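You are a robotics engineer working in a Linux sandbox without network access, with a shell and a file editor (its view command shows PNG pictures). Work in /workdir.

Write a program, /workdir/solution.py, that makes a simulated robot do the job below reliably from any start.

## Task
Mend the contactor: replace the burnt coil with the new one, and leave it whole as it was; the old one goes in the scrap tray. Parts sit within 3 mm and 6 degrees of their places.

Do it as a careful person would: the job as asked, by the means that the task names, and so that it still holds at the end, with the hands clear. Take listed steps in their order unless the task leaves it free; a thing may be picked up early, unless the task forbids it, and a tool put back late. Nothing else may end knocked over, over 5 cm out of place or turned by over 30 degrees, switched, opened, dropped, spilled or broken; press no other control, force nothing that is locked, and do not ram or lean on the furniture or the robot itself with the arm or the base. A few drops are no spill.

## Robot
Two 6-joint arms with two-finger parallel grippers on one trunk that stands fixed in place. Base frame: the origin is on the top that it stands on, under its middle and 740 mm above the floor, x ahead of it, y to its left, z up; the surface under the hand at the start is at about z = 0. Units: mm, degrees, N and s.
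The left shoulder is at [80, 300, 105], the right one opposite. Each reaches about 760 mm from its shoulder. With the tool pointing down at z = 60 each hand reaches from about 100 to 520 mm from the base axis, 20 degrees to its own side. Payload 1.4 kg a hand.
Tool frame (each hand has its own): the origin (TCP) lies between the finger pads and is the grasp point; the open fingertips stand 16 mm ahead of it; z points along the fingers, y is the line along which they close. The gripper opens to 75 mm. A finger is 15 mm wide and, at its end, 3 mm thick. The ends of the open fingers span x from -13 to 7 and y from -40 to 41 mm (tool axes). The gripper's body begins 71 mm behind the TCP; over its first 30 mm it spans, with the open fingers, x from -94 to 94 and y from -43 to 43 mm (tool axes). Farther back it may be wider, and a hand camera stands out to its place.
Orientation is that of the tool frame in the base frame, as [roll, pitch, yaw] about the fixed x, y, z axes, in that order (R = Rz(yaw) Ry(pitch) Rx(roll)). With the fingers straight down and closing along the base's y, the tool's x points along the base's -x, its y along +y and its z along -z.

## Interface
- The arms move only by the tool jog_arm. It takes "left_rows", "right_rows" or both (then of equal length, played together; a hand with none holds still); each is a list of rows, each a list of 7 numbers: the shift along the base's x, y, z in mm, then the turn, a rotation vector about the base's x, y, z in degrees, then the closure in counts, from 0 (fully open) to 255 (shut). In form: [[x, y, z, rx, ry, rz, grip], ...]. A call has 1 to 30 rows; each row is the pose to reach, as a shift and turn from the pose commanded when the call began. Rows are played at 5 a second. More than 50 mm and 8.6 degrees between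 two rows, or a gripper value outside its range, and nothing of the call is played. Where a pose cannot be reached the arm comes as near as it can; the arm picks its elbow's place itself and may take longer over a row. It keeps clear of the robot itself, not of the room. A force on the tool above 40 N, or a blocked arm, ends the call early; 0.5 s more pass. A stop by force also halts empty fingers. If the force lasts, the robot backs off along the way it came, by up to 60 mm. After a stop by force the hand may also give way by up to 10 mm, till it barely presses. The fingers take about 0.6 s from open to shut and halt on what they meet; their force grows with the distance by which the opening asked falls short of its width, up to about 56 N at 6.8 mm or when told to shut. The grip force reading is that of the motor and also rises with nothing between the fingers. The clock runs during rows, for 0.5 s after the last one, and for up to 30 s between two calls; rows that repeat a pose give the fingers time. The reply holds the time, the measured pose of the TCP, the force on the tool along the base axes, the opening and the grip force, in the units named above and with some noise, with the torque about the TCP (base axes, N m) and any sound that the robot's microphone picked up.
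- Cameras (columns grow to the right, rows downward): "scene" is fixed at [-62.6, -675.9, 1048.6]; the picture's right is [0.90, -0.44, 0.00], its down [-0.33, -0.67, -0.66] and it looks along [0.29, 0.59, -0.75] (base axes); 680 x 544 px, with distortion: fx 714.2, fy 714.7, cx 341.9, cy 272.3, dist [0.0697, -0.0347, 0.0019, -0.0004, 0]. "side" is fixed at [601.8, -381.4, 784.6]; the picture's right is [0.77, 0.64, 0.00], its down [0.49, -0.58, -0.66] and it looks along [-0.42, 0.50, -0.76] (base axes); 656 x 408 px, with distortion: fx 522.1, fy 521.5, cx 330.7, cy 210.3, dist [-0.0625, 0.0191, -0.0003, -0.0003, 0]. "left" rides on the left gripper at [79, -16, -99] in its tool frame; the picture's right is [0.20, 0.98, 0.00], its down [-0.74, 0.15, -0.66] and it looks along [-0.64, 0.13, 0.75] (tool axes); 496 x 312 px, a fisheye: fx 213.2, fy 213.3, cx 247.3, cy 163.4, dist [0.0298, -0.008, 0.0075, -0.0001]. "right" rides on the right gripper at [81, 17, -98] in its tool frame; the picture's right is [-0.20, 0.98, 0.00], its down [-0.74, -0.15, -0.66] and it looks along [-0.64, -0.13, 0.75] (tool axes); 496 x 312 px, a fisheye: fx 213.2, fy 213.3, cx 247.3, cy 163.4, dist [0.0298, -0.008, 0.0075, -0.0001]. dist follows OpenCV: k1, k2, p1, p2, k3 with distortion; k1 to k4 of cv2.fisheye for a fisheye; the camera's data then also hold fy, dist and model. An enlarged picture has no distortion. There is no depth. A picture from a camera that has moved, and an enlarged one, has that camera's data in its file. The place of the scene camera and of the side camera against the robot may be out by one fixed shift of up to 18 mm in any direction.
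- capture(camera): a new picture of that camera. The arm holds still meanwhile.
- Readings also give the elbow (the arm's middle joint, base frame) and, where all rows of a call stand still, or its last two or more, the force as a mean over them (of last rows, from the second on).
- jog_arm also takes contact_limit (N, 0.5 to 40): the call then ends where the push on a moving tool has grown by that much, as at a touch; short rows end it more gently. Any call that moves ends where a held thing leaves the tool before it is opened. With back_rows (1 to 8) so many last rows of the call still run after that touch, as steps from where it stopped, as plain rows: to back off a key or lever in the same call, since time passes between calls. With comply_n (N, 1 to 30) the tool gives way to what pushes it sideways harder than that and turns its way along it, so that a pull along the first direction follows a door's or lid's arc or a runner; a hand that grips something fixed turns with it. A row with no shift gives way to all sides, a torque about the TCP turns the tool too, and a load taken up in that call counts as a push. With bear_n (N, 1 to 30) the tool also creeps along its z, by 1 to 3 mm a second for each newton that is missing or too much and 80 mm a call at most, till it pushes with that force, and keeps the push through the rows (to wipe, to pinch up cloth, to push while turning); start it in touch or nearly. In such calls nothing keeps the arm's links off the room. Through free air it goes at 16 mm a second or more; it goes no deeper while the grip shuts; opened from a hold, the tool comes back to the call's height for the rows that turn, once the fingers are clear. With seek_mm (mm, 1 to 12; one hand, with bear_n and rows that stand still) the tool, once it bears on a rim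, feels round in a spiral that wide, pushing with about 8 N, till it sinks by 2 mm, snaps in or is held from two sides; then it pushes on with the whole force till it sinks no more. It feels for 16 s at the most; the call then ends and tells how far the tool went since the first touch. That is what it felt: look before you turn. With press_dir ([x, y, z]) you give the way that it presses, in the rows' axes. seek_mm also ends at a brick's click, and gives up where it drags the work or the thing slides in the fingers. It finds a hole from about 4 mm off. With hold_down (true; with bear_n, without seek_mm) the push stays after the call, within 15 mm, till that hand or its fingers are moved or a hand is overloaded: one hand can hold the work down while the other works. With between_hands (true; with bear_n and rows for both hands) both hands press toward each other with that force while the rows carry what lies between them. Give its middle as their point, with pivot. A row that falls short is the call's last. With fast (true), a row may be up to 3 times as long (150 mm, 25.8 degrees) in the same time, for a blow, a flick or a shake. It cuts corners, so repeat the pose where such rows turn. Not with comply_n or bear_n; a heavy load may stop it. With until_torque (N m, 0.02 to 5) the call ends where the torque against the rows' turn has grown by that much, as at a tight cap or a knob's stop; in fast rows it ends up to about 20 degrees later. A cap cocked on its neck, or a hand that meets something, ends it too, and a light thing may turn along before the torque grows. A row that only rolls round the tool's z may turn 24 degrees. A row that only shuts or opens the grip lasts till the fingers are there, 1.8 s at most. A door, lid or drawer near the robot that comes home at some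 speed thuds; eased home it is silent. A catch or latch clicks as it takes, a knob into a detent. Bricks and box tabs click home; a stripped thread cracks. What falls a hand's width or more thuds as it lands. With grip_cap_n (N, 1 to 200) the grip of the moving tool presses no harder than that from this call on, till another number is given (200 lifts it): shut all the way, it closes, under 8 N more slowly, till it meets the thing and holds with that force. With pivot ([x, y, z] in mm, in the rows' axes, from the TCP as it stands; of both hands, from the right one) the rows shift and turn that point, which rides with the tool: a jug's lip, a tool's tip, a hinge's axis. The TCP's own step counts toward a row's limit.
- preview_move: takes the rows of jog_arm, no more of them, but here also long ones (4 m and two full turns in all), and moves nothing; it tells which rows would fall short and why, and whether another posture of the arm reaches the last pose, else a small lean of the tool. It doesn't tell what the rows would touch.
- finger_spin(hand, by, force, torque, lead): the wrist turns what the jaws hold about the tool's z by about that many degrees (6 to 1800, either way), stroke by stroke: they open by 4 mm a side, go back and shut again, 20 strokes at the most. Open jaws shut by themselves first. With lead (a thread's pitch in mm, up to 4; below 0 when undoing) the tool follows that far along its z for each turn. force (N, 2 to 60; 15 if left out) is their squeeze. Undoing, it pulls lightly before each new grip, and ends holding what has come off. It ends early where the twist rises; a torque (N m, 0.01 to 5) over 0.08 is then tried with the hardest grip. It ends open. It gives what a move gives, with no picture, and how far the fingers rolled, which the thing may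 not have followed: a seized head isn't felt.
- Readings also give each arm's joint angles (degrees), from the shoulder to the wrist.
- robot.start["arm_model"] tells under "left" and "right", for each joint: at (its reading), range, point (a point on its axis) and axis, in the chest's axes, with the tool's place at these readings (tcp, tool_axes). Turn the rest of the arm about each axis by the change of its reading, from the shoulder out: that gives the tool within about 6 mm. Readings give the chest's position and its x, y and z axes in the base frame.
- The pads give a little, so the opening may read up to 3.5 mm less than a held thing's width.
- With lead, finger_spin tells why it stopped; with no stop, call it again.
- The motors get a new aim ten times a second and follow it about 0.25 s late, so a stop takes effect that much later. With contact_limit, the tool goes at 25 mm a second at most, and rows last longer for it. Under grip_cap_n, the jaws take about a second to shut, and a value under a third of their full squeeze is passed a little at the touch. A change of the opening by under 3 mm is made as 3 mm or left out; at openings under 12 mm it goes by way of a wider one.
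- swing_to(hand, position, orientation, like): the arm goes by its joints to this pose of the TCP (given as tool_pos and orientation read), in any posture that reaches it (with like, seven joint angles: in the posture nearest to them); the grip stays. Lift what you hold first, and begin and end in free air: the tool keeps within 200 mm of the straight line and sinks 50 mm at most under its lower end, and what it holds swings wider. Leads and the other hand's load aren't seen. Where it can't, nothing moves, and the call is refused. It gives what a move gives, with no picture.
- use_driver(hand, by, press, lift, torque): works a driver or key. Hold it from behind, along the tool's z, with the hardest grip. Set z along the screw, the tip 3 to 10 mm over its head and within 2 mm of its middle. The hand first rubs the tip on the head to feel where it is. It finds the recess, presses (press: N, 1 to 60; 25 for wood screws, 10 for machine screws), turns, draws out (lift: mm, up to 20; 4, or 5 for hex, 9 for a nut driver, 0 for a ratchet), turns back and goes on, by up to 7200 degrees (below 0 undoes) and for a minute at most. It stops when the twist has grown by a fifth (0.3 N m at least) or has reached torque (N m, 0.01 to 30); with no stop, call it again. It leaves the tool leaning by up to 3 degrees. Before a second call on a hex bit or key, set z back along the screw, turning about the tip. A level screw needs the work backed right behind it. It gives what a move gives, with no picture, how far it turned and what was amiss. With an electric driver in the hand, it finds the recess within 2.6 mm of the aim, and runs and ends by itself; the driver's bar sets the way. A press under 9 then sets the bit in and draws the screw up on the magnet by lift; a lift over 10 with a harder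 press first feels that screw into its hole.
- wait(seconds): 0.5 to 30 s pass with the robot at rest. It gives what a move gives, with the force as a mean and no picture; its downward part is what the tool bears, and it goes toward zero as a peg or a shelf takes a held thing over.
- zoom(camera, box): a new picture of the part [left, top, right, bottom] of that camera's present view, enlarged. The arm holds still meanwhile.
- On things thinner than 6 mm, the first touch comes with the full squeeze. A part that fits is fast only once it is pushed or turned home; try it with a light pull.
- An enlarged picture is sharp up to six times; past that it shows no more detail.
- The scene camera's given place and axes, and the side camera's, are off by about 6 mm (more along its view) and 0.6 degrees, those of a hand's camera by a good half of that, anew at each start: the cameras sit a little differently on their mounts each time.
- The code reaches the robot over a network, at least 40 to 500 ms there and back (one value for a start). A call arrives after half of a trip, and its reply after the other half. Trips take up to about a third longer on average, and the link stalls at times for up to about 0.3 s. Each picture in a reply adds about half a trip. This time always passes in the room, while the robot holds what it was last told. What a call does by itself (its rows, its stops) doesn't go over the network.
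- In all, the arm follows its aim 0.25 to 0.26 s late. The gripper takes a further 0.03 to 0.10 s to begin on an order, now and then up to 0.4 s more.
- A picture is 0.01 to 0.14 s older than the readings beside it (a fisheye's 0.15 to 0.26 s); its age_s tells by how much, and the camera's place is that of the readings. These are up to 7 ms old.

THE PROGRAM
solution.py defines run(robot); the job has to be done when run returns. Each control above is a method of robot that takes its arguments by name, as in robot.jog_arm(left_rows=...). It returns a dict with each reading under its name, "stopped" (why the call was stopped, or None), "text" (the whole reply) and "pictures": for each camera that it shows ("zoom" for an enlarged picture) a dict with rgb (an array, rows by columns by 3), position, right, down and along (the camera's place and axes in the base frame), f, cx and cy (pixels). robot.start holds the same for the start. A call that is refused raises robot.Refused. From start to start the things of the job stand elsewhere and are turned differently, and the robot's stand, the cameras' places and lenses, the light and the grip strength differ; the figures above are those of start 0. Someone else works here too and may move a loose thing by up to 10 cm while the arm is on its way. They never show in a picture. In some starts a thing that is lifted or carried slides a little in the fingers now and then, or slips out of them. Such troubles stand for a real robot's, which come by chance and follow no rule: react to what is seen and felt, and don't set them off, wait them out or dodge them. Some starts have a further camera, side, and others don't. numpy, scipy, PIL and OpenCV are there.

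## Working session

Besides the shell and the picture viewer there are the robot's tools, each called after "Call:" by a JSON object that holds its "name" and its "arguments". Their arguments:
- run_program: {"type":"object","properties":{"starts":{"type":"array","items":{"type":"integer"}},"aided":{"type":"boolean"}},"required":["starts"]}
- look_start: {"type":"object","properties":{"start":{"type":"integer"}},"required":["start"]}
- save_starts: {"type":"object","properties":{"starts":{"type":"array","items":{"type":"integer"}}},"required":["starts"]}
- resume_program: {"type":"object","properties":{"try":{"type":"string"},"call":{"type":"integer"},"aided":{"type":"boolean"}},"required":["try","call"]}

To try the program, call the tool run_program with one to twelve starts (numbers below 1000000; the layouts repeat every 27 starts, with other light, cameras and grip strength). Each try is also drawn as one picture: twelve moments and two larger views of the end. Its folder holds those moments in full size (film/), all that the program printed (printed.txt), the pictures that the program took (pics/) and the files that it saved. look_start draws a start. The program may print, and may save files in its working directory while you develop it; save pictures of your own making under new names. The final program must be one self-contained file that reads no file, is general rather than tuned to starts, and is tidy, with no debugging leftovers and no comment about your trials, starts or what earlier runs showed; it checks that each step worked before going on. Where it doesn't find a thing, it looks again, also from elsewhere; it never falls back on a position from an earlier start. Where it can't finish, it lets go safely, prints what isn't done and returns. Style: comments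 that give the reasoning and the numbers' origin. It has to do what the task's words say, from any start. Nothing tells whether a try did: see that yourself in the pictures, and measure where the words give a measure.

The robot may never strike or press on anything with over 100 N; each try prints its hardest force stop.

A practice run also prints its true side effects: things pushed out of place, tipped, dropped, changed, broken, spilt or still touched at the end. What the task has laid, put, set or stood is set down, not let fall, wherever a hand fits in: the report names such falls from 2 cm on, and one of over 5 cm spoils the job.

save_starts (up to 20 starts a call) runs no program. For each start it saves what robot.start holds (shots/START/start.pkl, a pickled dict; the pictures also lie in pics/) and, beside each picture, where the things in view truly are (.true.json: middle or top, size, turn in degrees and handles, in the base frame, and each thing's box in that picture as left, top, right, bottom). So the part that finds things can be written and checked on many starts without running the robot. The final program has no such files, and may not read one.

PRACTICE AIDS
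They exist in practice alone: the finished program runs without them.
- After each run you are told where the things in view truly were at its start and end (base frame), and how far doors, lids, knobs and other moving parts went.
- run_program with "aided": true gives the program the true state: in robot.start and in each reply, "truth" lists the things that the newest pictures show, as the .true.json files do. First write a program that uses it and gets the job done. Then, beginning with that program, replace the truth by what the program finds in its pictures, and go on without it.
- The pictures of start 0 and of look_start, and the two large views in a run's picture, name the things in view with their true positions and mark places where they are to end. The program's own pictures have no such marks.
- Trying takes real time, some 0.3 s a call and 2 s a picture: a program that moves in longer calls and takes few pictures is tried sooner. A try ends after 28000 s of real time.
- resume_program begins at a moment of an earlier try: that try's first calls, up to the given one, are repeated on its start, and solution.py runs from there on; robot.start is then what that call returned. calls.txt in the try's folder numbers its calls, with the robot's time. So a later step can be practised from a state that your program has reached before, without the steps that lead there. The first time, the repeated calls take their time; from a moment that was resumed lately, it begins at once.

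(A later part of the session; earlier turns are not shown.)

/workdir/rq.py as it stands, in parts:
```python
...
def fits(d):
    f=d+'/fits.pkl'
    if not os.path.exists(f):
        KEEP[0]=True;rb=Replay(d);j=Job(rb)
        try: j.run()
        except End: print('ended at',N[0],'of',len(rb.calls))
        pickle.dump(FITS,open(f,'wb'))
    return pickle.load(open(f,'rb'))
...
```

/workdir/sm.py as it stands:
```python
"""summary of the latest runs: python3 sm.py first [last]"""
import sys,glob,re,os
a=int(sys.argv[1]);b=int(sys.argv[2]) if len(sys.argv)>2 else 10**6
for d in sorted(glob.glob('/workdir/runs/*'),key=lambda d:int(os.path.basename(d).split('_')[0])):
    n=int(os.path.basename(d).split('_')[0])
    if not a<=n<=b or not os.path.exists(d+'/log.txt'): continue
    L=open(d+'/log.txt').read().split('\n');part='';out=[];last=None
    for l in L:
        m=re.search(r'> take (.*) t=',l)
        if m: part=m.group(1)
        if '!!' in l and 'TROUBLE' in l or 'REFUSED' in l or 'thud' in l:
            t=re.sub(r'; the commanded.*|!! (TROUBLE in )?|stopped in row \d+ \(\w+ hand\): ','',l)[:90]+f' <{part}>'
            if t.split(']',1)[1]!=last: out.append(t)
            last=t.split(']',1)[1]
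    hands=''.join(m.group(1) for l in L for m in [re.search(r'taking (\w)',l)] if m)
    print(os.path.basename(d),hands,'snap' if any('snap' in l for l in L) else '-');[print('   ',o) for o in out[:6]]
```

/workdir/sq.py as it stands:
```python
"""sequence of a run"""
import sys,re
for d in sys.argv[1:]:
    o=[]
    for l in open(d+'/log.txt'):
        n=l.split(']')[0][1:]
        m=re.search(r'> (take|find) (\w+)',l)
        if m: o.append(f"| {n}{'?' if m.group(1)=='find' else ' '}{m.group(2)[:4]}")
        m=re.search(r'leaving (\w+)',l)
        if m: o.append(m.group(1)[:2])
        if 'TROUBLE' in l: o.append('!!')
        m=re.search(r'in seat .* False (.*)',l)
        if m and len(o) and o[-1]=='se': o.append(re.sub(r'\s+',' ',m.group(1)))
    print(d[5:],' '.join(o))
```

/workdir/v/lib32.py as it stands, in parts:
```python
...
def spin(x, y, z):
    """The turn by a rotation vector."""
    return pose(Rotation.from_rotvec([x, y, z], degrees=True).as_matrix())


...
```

Call:
{"name": "run_program", "arguments": {"starts": [55,56,58,59,60,61,66,68,54,57]}}

```text
start 55: the program ran to its end; ended at 608 s after 340 calls; force stops 0; side effects: none; picture: runs/032_start55/film.png
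truly, at the start (base frame, mm): new coil middle [133.0, -31.0, 16.0], turned 52.0 degrees; contactor cover middle [250.0, -20.0, 69.0], turned -90.0 degrees; scrap tray top [269.0, -176.0, 3.0], turned -88.0 degrees; scrap tray middle [269.0, -176.0, 18.0], turned -88.0 degrees; leaflet middle [485.0, -103.0, 133.0], turned -88.0 degrees; green coil middle [100.0, -480.0, 25.0], turned 9.0 degrees
truly, at the end (base frame, mm): new coil middle [251.0, -19.0, 36.0], turned -90.0 degrees; contactor cover middle [250.0, -20.0, 69.0], turned -90.0 degrees; burnt coil middle [268.0, -177.0, 20.0], turned -60.0 degrees; scrap tray top [269.0, -176.0, 3.0], turned -88.0 degrees; green coil middle [100.0, -480.0, 25.0], turned 9.0 degrees; scrap tray middle [269.0, -176.0, 18.0], turned -88.0 degrees
The contactor is mended, and the burnt coil is in the scrap tray.

start 56: the program ran to its end; ended at 591 s after 323 calls; force stops 0; side effects: none; picture: runs/032_start56/film.png
truly, at the start (base frame, mm): new coil middle [449.0, 88.0, 16.0], turned 144.0 degrees; contactor cover middle [350.0, 80.0, 69.0], turned -90.0 degrees; scrap tray top [263.0, -184.0, 3.0], turned -90.0 degrees; scrap tray middle [263.0, -184.0, 18.0], turned -90.0 degrees; green coil middle [200.0, -380.0, 25.0], turned 9.0 degrees; leaflet middle [603.0, 7.0, 133.0], turned -90.0 degrees
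truly, at the end (base frame, mm): new coil middle [351.0, 79.0, 36.0], turned 90.0 degrees; return spring middle [351.0, 80.0, 58.0], turned -90.0 degrees; contactor cover middle [350.0, 80.0, 69.0], turned -90.0 degrees; burnt coil middle [265.0, -182.0, 20.0], turned -151.0 degrees; scrap tray top [263.0, -184.0, 3.0], turned -90.0 degrees; green coil middle [200.0, -380.0, 25.0], turned 9.0 degrees; scrap tray middle [263.0, -184.0, 18.0], turned -90.0 degrees
The contactor is mended, and the burnt coil is in the scrap tray.

start 58: the program ran to its end; ended at 667 s after 363 calls; force stops 0; side effects: none; picture: runs/032_start58/film.png
truly, at the start (base frame, mm): new coil middle [250.0, 79.0, 16.0], turned -160.0 degrees; contactor cover middle [300.0, -70.0, 69.0], turned -90.0 degrees; scrap tray top [468.0, -320.0, 3.0], turned -100.0 degrees; scrap tray middle [468.0, -320.0, 18.0], turned -100.0 degrees; leaflet middle [504.0, 12.0, 133.0], turned -99.0 degrees; green coil middle [150.0, -530.0, 25.0], turned 9.0 degrees
truly, at the end (base frame, mm): new coil middle [301.0, -69.0, 36.0], turned 90.0 degrees; contactor cover middle [300.0, -70.0, 69.0], turned -90.0 degrees; burnt coil middle [465.0, -322.0, 20.0], turned -93.0 degrees; scrap tray top [468.0, -320.0, 3.0], turned -100.0 degrees; green coil middle [150.0, -530.0, 25.0], turned 9.0 degrees; scrap tray middle [468.0, -320.0, 18.0], turned -100.0 degrees
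The contactor is mended, and the burnt coil is in the scrap tray.

start 59: the program ran to its end; ended at 585 s after 349 calls; force stops 0; side effects: none; picture: runs/032_start59/film.png
truly, at the start (base frame, mm): new coil middle [454.0, -113.0, 16.0], turned 166.0 degrees; contactor cover middle [350.0, 30.0, 69.0], turned -90.0 degrees; scrap tray top [273.0, -230.0, 3.0], turned -124.0 degrees; scrap tray middle [273.0, -230.0, 18.0], turned -124.0 degrees; green coil middle [200.0, -430.0, 25.0], turned 9.0 degrees; leaflet middle [620.0, 111.0, 133.0], turned -92.0 degrees
truly, at the end (base frame, mm): new coil middle [351.0, 29.0, 36.0], turned 90.0 degrees; return spring middle [351.0, 30.0, 58.0], turned -89.0 degrees; contactor cover middle [350.0, 30.0, 69.0], turned -90.0 degrees; burnt coil middle [271.0, -233.0, 20.0], turned -152.0 degrees; scrap tray top [273.0, -230.0, 3.0], turned -124.0 degrees; green coil middle [200.0, -430.0, 25.0], turned 9.0 degrees; scrap tray middle [273.0, -230.0, 18.0], turned -124.0 degrees
The contactor is mended, and the burnt coil is in the scrap tray.

start 60: the program ran to its end; ended at 676 s after 372 calls; force stops 0; side effects: none; picture: runs/032_start60/film.png
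truly, at the start (base frame, mm): new coil middle [397.0, 81.0, 16.0], turned 137.0 degrees; contactor cover middle [350.0, -20.0, 69.0], turned -90.0 degrees; scrap tray top [464.0, -309.0, 3.0], turned -48.0 degrees; scrap tray middle [464.0, -309.0, 18.0], turned -48.0 degrees; green coil middle [200.0, -480.0, 25.0], turned 9.0 degrees; leaflet middle [622.0, 51.0, 133.0], turned -89.0 degrees
truly, at the end (base frame, mm): new coil middle [351.0, -19.0, 36.0], turned 90.0 degrees; contact carrier middle [350.0, -20.0, 79.0], turned -90.0 degrees; contactor cover middle [350.0, -20.0, 69.0], turned -90.0 degrees; burnt coil middle [463.0, -312.0, 20.0], turned -88.0 degrees; scrap tray top [464.0, -309.0, 3.0], turned -48.0 degrees; green coil middle [200.0, -480.0, 25.0], turned 9.0 degrees; scrap tray middle [464.0, -309.0, 18.0], turned -48.0 degrees
The contactor is mended, and the burnt coil is in the scrap tray.

start 61: the program ran to its end; ended at 1384 s after 872 calls; force stops 0; side effects: none; picture: runs/032_start61/film.png
truly, at the start (base frame, mm): new coil middle [330.0, 143.0, 16.0], turned -21.0 degrees; contactor cover middle [350.0, 30.0, 69.0], turned -90.0 degrees; scrap tray top [377.0, -206.0, 3.0], turned -105.0 degrees; scrap tray middle [377.0, -206.0, 18.0], turned -105.0 degrees; green coil middle [200.0, -430.0, 25.0], turned 9.0 degrees; leaflet middle [598.0, 86.0, 133.0], turned -94.0 degrees
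truly, at the end (base frame, mm): new coil middle [349.0, 29.0, 36.0], turned -90.0 degrees; return spring middle [349.0, 29.0, 58.0], turned 158.0 degrees; contactor cover middle [350.0, 30.0, 69.0], turned -90.0 degrees; burnt coil middle [378.0, -206.0, 20.0], turned -30.0 degrees; scrap tray top [377.0, -206.0, 3.0], turned -105.0 degrees; green coil middle [200.0, -430.0, 25.0], turned 9.0 degrees; scrap tray middle [377.0, -206.0, 18.0], turned -105.0 degrees
The contactor is mended, and the burnt coil is in the scrap tray.

start 66: the program ran to its end; ended at 733 s after 431 calls; force stops 0; side effects: none; picture: runs/032_start66/film.png
truly, at the start (base frame, mm): new coil middle [324.0, 111.0, 16.0], turned 159.0 degrees; contactor cover middle [300.0, -20.0, 69.0], turned -90.0 degrees; scrap tray top [243.0, -325.0, 3.0], turned -105.0 degrees; scrap tray middle [243.0, -325.0, 18.0], turned -105.0 degrees; leaflet middle [541.0, -9.0, 133.0], turned -92.0 degrees; green coil middle [150.0, -480.0, 25.0], turned 9.0 degrees
truly, at the end (base frame, mm): new coil middle [301.0, -19.0, 36.0], turned 90.0 degrees; contact carrier middle [299.0, -21.0, 79.0], turned -90.0 degrees; contactor cover middle [300.0, -20.0, 69.0], turned -90.0 degrees; burnt coil middle [243.0, -325.0, 20.0], turned -179.0 degrees; scrap tray top [243.0, -325.0, 3.0], turned -105.0 degrees; green coil middle [150.0, -480.0, 25.0], turned 9.0 degrees; scrap tray middle [243.0, -325.0, 18.0], turned -105.0 degrees
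The contactor is mended, and the burnt coil is in the scrap tray.

start 68: the program ran to its end; ended at 1451 s after 819 calls; force stops 0; side effects: none; picture: runs/032_start68/film.png
truly, at the start (base frame, mm): new coil middle [324.0, 183.0, 16.0], turned -94.0 degrees; contactor cover middle [350.0, 30.0, 69.0], turned -90.0 degrees; scrap tray top [279.0, -242.0, 3.0], turned -80.0 degrees; scrap tray middle [279.0, -242.0, 18.0], turned -80.0 degrees; leaflet middle [584.0, 129.0, 133.0], turned -104.0 degrees; green coil middle [200.0, -430.0, 25.0], turned 9.0 degrees
truly, at the end (base frame, mm): new coil middle [351.0, 29.0, 36.0], turned -90.0 degrees; return spring middle [350.0, 30.0, 58.0], turned 104.0 degrees; contact carrier middle [349.0, 31.0, 79.0], turned -90.0 degrees; contactor cover middle [350.0, 30.0, 69.0], turned -90.0 degrees; burnt coil middle [279.0, -241.0, 20.0], turned -149.0 degrees; scrap tray top [279.0, -242.0, 3.0], turned -80.0 degrees; green coil middle [200.0, -430.0, 25.0], turned 9.0 degrees; scrap tray middle [279.0, -242.0, 18.0], turned -80.0 degrees
The contactor is mended, and the burnt coil is in the scrap tray.

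start 54: the program ran to its end; ended at 547 s after 317 calls; force stops 0; side effects: none; picture: runs/032_start54/film.png
truly, at the start (base frame, mm): new coil middle [371.0, 173.0, 16.0], turned 78.0 degrees; contactor cover middle [300.0, 80.0, 69.0], turned -90.0 degrees; scrap tray top [285.0, -127.0, 3.0], turned -109.0 degrees; scrap tray middle [285.0, -127.0, 18.0], turned -109.0 degrees; leaflet middle [567.0, 107.0, 133.0], turned -88.0 degrees; green coil middle [150.0, -380.0, 25.0], turned 9.0 degrees
truly, at the end (base frame, mm): new coil middle [301.0, 79.0, 36.0], turned 90.0 degrees; return spring middle [301.0, 80.0, 58.0], turned -89.0 degrees; contactor cover middle [300.0, 80.0, 69.0], turned -90.0 degrees; scrap tray top [285.0, -127.0, 3.0], turned -109.0 degrees; green coil middle [150.0, -380.0, 25.0], turned 9.0 degrees; scrap tray middle [285.0, -127.0, 18.0], turned -109.0 degrees
The contactor is mended, and the burnt coil is in the scrap tray.

start 57: the program ran to its end; ended at 727 s after 407 calls; force stops 0; side effects: none; picture: runs/032_start57/film.png
truly, at the start (base frame, mm): new coil middle [272.0, 251.0, 16.0], turned 92.0 degrees; contactor cover middle [300.0, -20.0, 69.0], turned -90.0 degrees; scrap tray top [250.0, -314.0, 3.0], turned -107.0 degrees; scrap tray middle [250.0, -314.0, 18.0], turned -107.0 degrees; leaflet middle [551.0, 82.0, 133.0], turned -88.0 degrees; green coil middle [150.0, -480.0, 25.0], turned 9.0 degrees
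truly, at the end (base frame, mm): new coil middle [301.0, -19.0, 36.0], turned 90.0 degrees; contactor cover middle [300.0, -20.0, 69.0], turned -90.0 degrees; burnt coil middle [242.0, -315.0, 20.0], turned 0.0 degrees; scrap tray top [250.0, -314.0, 3.0], turned -107.0 degrees; green coil middle [150.0, -480.0, 25.0], turned 9.0 degrees; scrap tray middle [250.0, -314.0, 18.0], turned -107.0 degrees
The contactor is mended, and the burnt coil is in the scrap tray.
```

```bash
cd /workdir; python3 sm.py 32 | cut -c1-130; python3 sq.py runs/032_start{61,68,54,66}; grep -h cover_turn runs/032*/log.txt | awk '{print $3}' | sort | uniq -c; tail -qn1 runs/032_start{61,68}/log.txt
```

```text
032_start58 rrrrrrrrrr snap
032_start61 lllrrllllllllllllllllllll snap
032_start55 rrrrrrrlr snap
032_start60 rlrrlllrr snap
032_start56 lllllllll snap
032_start57 lrrrrllrrrl snap
032_start54 lllllllll snap
032_start59 llllrllll snap
032_start68 lllllrrrrrrrrrrrlllllll snap
    [108] put: the carrier does not get clear <carrier table>
    [275] steer: the work is not seen <spring seat>
    [383] taking: no hand can get at the spring <spring seat>
    [451] steer: the work is not seen <spring seat>
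    [504] steer: the spring is not seen in the fingers <spring seat>
    [519] steer: the work is not seen <spring seat>
032_start66 rlrrrrrrrlrr snap
032_start61 | 31?scra | 43?new | 50 cove ta | 85 carr ta | 117 spri ta | 149 burn tr | 179 new se | 229 spri se | 266 carr se | 307?carr | 309 carr se [ 3.6 -2.7 0.2 -3.6 -2.5 0. ] ta | 341 spri | 344?spri | 348 spri se [ 2.2 -2.1 -0.5 -2.3 -0.6 0. ] | 384 spri se [ 2.8 -1.8 -0.2 -3.1 -0.8 0. ] | 422 spri se | 450?spri | 452 spri se [ 1.4 -0.8 1.9 -0.5 -0.3 0. ] | 491 spri se [12.2 -7.4 -0.9 -0.8 0.4 0. ] | 520 spri se [14.5 -0.3 0.3 -1.1 2.2 0. ] | 553 spri se [14.9 -0.3 0.2 -0.2 1.2 0. ] | 587 spri ta | 616 spri se [ 3. -1.7 -0. -0.9 -1.5 0. ] | 648 spri se [ 2.8 -1.4 0.3 -1.3 -2. 0. ] | 678 spri ta | 707 spri se [ 2.7 -1.9 -0.5 -2.5 -1.9 0. ] | 741 spri se | 779 carr se | 820 cove | 824 cove se
032_start68 | 31?scra | 44?new | 50 cove ta | 86 carr !! ta | 127 spri ta | 154 burn tr | 182 new se | 225 spri | 230?spri | 253 spri se !! se !! ta | 298 spri se !! se !! ta | 343 spri se !! se !! ta | 383 spri !! | 384?spri | 388 spri !! | 389?spri | 393 spri | 396 spri ta | 435 spri se !! se !! ta | 475 spri se se se !! se !! ta | 543 spri !! | 544?spri | 546 spri !! | 566 spri !! | 580 spri !! | 594 spri ta | 629 spri se [ 1.7 -1.5 -3. 0.1 -0.1 0. ] | 659 spri !! | 660?spri | 663 spri se [13. 5.2 -0.3 -0.7 1.9 -0. ] | 694 spri se [ 1.1 -0.4 -2.6 0.2 1.3 0. ] | 721 spri !! | 722?spri | 724 carr se | 771 cove | 775 cove se
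032_start54 | 31?scra | 42?new | 48 cove ta | 78 carr ta | 107 spri ta | 139 burn tr | 171 new se | 206 spri se | 235 carr se | 270 cove | 274 cove se
032_start66 | 31?scra | 40?new | 45 cove ta | 79 carr ta | 114 spri ta | 146 burn ta | 174 burn tr | 204 new | 207?new | 209 new se | 269 spri ta | 301 spri se | 333 carr se | 382 cove | 387 cove se
     20 0
     10 180
[872] real 1686.635907649994 cpu 154.261987859
[819] real 1710.6730115413666 cpu 192.658496096
```

View /workdir/runs/032_start54/film.png

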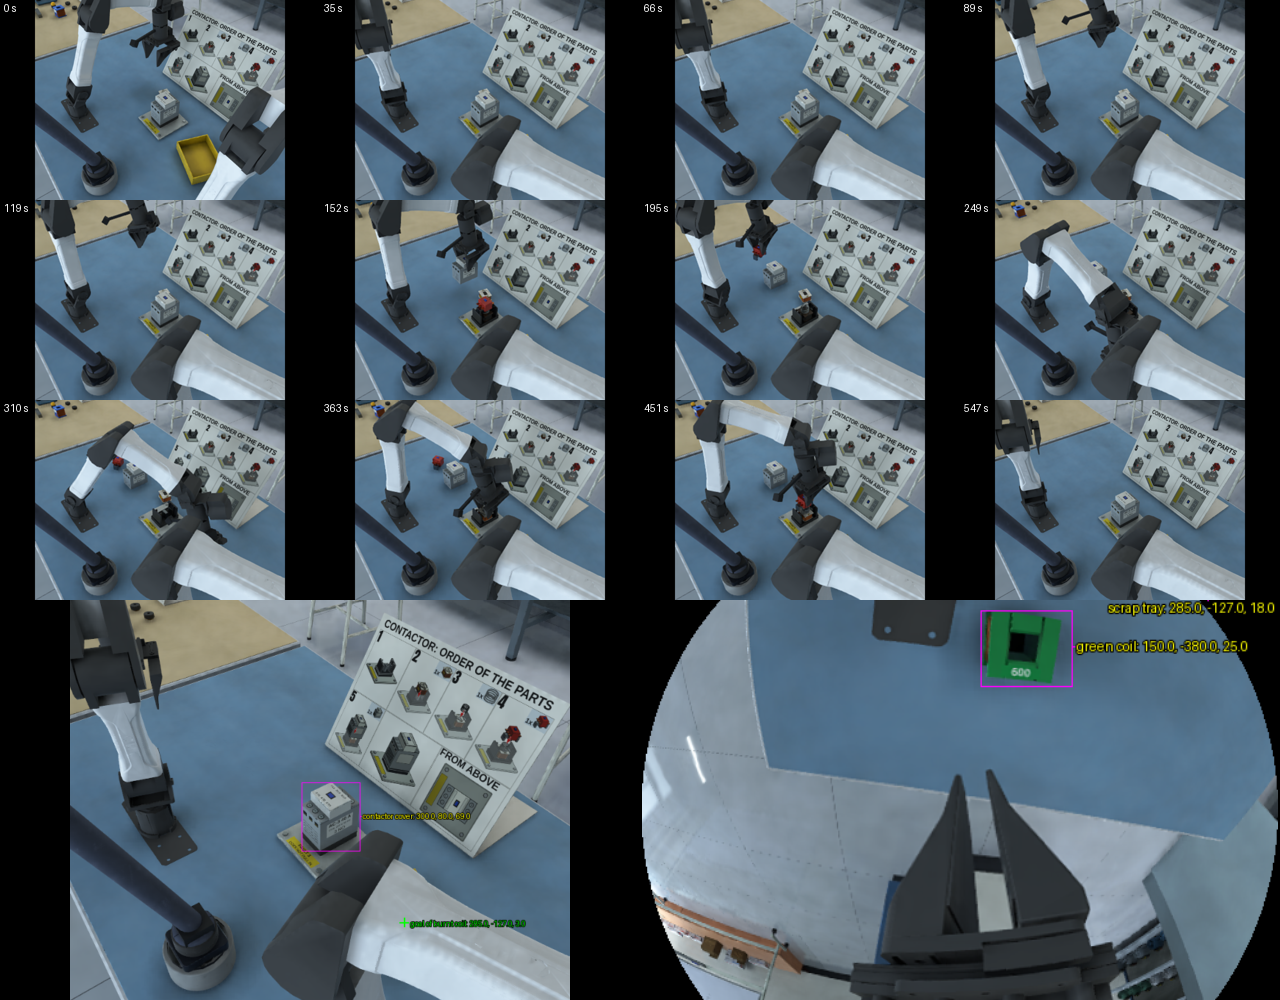

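```bash
cd /workdir && cat > t54.py <<'E'
from rq import *
_put=Job.put
def put(self,hand,place):
    part=hand.load;_put(self,hand,place)
    if part is self.bench.cover and not hand.load and part.known and not getattr(self,'flipped',0):
        self.flipped=1;part.T=part.T@spin(0,0,180)
Job.put=put
print(len(fits(sys.argv[1])))
E
(python3 t54.py runs/032_start61 & python3 t54.py runs/032_start68; wait); awk -F'[][]' '$2>=255 && $2<=348' runs/032_start61/log.txt | cut -c1-130 | grep -v "nudge\|gap\|steer\|route\|straight\|fit BASE" | awk '/fit/{q=$4; if(c!=$1){if(c)print c,n,"fits best",b; c=$1;n=0;b=""}; n++; if(q>b)b=q" "$3;next}{print}' | head -70
```

```text
The contactor is mended, and the burnt coil is in the scrap tray.
597
The contactor is mended, and the burnt coil is in the scrap tray.
524
[260]   lower 3.0 held=False z 51.8 F [-1.   1.3  0. ]
[261]   bear [ 2.6 -1.5 -1. ] z 72.4 lean 8.4 F [-3.3  2.9 -1.3] M [-0.05, -0.03, -0.01]
[265]   rise to 98.8 got 99.6 slack 28.2
[258] 1 fits best q=0.99 SPRING
[266]   in seat new coil True [-0.1 -0.4  0.3 -0.3  0.4  0.3]
[266]   in seat spring True [ 1.6 -0.7  0.  -0.6  0.  -0. ]
[266] > take carrier seat t=476.2
[266]   taking left q=[ 76.  22.  97.  44.  89. -15.] grasp=[ -5.   0.  36.   0. -15.   0.] w=40 (45, 15, 60)
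[266] 1 fits best q=0.97 SPRING
[269] 1 fits best q=0.88 CARRIER
[272] 1 fits best q=0.84 CARRIER
[275]   shut w 39.5
[274] 1 fits best q=0.85 CARRIER
[278]   in seat new coil True [-0.1 -0.4  0.3 -0.3  0.4  0.3]
[278]   in seat spring True [ 1.6 -0.7  0.  -0.6  0.  -0. ]
[278] > put left seat t=496.0
[278]   lacking 0
[278]   leaving seat [357.  34.  54.   0.   0.  -0.] q=[ 45.  23.  83.  61. 103.  42.] hold=[ -4.9   0.   38.3   0.  -15.    0.4]
[278] 1 fits best q=0.88 CARRIER
[281]   carry True
[281] > insert left   t=507.1
[280] 1 fits best q=0.85 CARRIER
[282] 1 fits best q=0.92 CARRIER
[285] 1 fits best q=0.90 CARRIER
[286] 1 fits best q=0.91 CARRIER
[296]   lower 6.5 held=False z 59.9 F [-1.9  2.8 -3.8]
[303]   lower 8.9 held=True z 54.0 F [-1.4  2.  -2.2]
[292] 1 fits best q=0.91 CARRIER
[306]   rise to 132.9 got 134.5 slack 13.8
[304] 1 fits best q=0.91 CARRIER
[307] > find carrier t=536.0
[307] > pick_out left carrier   t=536.0
[307] 1 fits best q=0.25 CARRIER
[308] 17 fits best q=0.94 CARRIER
[309]   in seat new coil True [-0.1 -0.4  0.3 -0.3  0.4  0.3]
[309]   in seat spring True [ 1.6 -0.7  0.  -0.6  0.  -0. ]
[309]   in seat carrier False [  4.3  -1.8   1.9  -7.3 -19.2  -1.9]
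[309] > take carrier seat t=536.0
[309]   taking left q=[ 50.   5. 111.  32. 113.  41.] grasp=[ -5.   0.  36.   0. -15.   0.] w=40 (45, 35, 60)
[309] 2 fits best q=0.90 CARRIER
[312] 1 fits best q=0.91 CARRIER
[315] 1 fits best q=0.92 CARRIER
[318]   shut w 39.5
[317] 1 fits best q=0.91 CARRIER
[321]   in seat new coil True [-0.1 -0.4  0.3 -0.3  0.4  0.3]
[321]   in seat spring True [ 1.6 -0.7  0.  -0.6  0.  -0. ]
[321] > put left seat t=558.3
[321]   lacking 0
[321]   leaving seat [357.  34.  54.   0.   0.  -0.] q=[ 46.  23.  83.  61. 103.  42.] hold=[ -5.2   0.1  36.6   0.  -14.7   0.2]
[322]   carry True
[322] > insert left   t=561.7
[321] 1 fits best q=0.91 CARRIER
[323] 1 fits best q=0.93 CARRIER
[324]   in seat spring False [ 3.6 -2.7  0.2 -3.6 -2.5  0. ]
[324]   in seat new coil True [-0.1 -0.4  0.3 -0.3  0.4  0.3]
[324] > put left table t=561.7
[324]   lacking 0
[324]   leaving table [166. -68.   0.  -0.  -0. -90.] q=[ 77.  23.  95.  45.  89. -15.] hold=[ -5.2   0.1  36.7  -0.1 -14.7   0.1]
[324] 2 fits best q=0.95 CARRIER
[328]   carry True
[327] 1 fits best q=0.75 CARRIER
[330] > set_down left  t=575.9
[338]   lower 25.0 held=True z 0.9 F [-1.   2.5 -2. ]
[340]   rise to 82.6 got 87.0 slack 31.5
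[329] 1 fits best q=0.89 CARRIER
[341]   in seat new coil True [-0.1 -0.4  0.3 -0.3  0.4  0.3]
[341]   in seat spring False [ 3.6 -2.7  0.2 -3.6 -2.5  0. ]
[341] > take spring seat t=589.7
[341]   taking left q=[44. 23. 87. 53. 94. 12.] grasp=[ -4.   2.  22.  -3. -10. -30.] w=30 (30, 25, 50)
[341] 1 fits best q=0.86 CARRIER
```

```bash
cd /workdir && ls && wc -l src/*.py && cat solution.py && cat v/devsol.py && cat rq.py
```

```text
__pycache__
ba.py
build.py
dev0.py
dev1.py
dev2.py
dims.json
dv.py
e1.py
e40.py
ed.py
ja.py
kin.py
lib.py
meas.py
models.py
mont.py
mount.pkl
ph.py
ph2.py
pics
rp.py
rq.py
runs
shots
sm.py
solution.py
sq.py
src
start0
t1.py
t10.py
t11.py
t12.py
t13.py
t14.py
t15.py
t16.py
t17.py
t18.py
t19.py
t2.py
t20.py
t21.py
t22.py
t23.py
t24.py
t25.py
t26.py
t27.py
t28.py
t29.py
t3.py
t30.py
t31.py
t32.py
t33.py
t34.py
t35.py
t4.py
t41.py
t42.py
t43.py
t44.py
t45.py
t46.py
t47.py
t48.py
t49.py
t5.py
t50.py
t51.py
t52.py
t53.py
t54.py
t6.py
t7.py
t8.py
t9.py
v
vis.py
   225 src/a_geometry.py
   112 src/b_models.py
   227 src/c_vision.py
    76 src/d_kinematics.py
   299 src/e_hand.py
   315 src/f_bench.py
   277 src/g_planner.py
   528 src/h_job.py
  2059 total
import sys;sys.path.insert(0,'/workdir')
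from dev2 import *
_put=Job.put
def put(self,hand,place):
    part=hand.load;_put(self,hand,place)
    if part is self.bench.cover and not hand.load and part.known and not getattr(self,'flipped',0):
        self.flipped=1;part.T=part.T@spin(0,0,180);log('TEST flipped belief')
Job.put=put
wrap(Bench,'cover_turn',lambda b,r,h,T:f'  cover_turn {heading(r):.0f}')
def run(robot):
    spy=Spy(robot)
    try: Job(spy).run()
    except End: print('CUT by the dev watchdog')
    finally: spy.dump();log('real',time.time()-spy.t0,'cpu',time.process_time())
import sys;sys.path.insert(0,'/workdir')
from dev2 import *
def run(robot):
    spy=Spy(robot)
    try: Job(spy).run()
    except End: print('CUT by the dev watchdog')
    finally: spy.dump();log('real',time.time()-spy.t0,'cpu',time.process_time())
"""python3 rq.py run shape calls... : cached replay; crops round the fitted shape"""
import sys;from dev2 import *
def fits(d):
    f=d+'/fits.pkl'
    if not os.path.exists(f):
        KEEP[0]=True;rb=Replay(d);j=Job(rb)
        try: j.run()
        except End: print('ended at',N[0],'of',len(rb.calls))
        pickle.dump(FITS,open(f,'wb'))
    return pickle.load(open(f,'rb'))
def crop(f,S=480,plain=False,m=1.35):
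    v=f['view'];uv=v.pixels(apply(f['T'],f['shape'].hull));c=(uv.min(0)+uv.max(0))/2;r=max(np.ptp(uv,axis=0))/2*m
    sc=S/(2*r);im=cv2.warpAffine(v.rgb[:,:,::-1],np.array([[sc,0,S/2-sc*c[0]],[0,sc,S/2-sc*c[1]]]),(S,S),flags=cv2.INTER_CUBIC)
    if not plain:
        for u in Edges(v,f['shape'],f['T'],f['others']).uv: cv2.circle(im,tuple(np.rint((u-c)*sc+S/2).astype(int)),1,(0,255,0),-1)
    cv2.putText(im,f"{f['call']} {f['name']} {f['q']:.2f}",(4,16),0,.55,(0,0,255),2);return im
if __name__=='__main__':
    F=fits(sys.argv[1]);ims=[]
    for c in sys.argv[3:]:
        G=[f for f in F if f['call']==int(c.rstrip('p')) and f['name']==sys.argv[2]]
        if G: ims.append(crop(max(G,key=lambda f:f['q']),plain=c[-1]=='p',m=1.9 if sys.argv[2]=='SPRING' else 1.3))
    mont(ims,'v/a.png',3)
```

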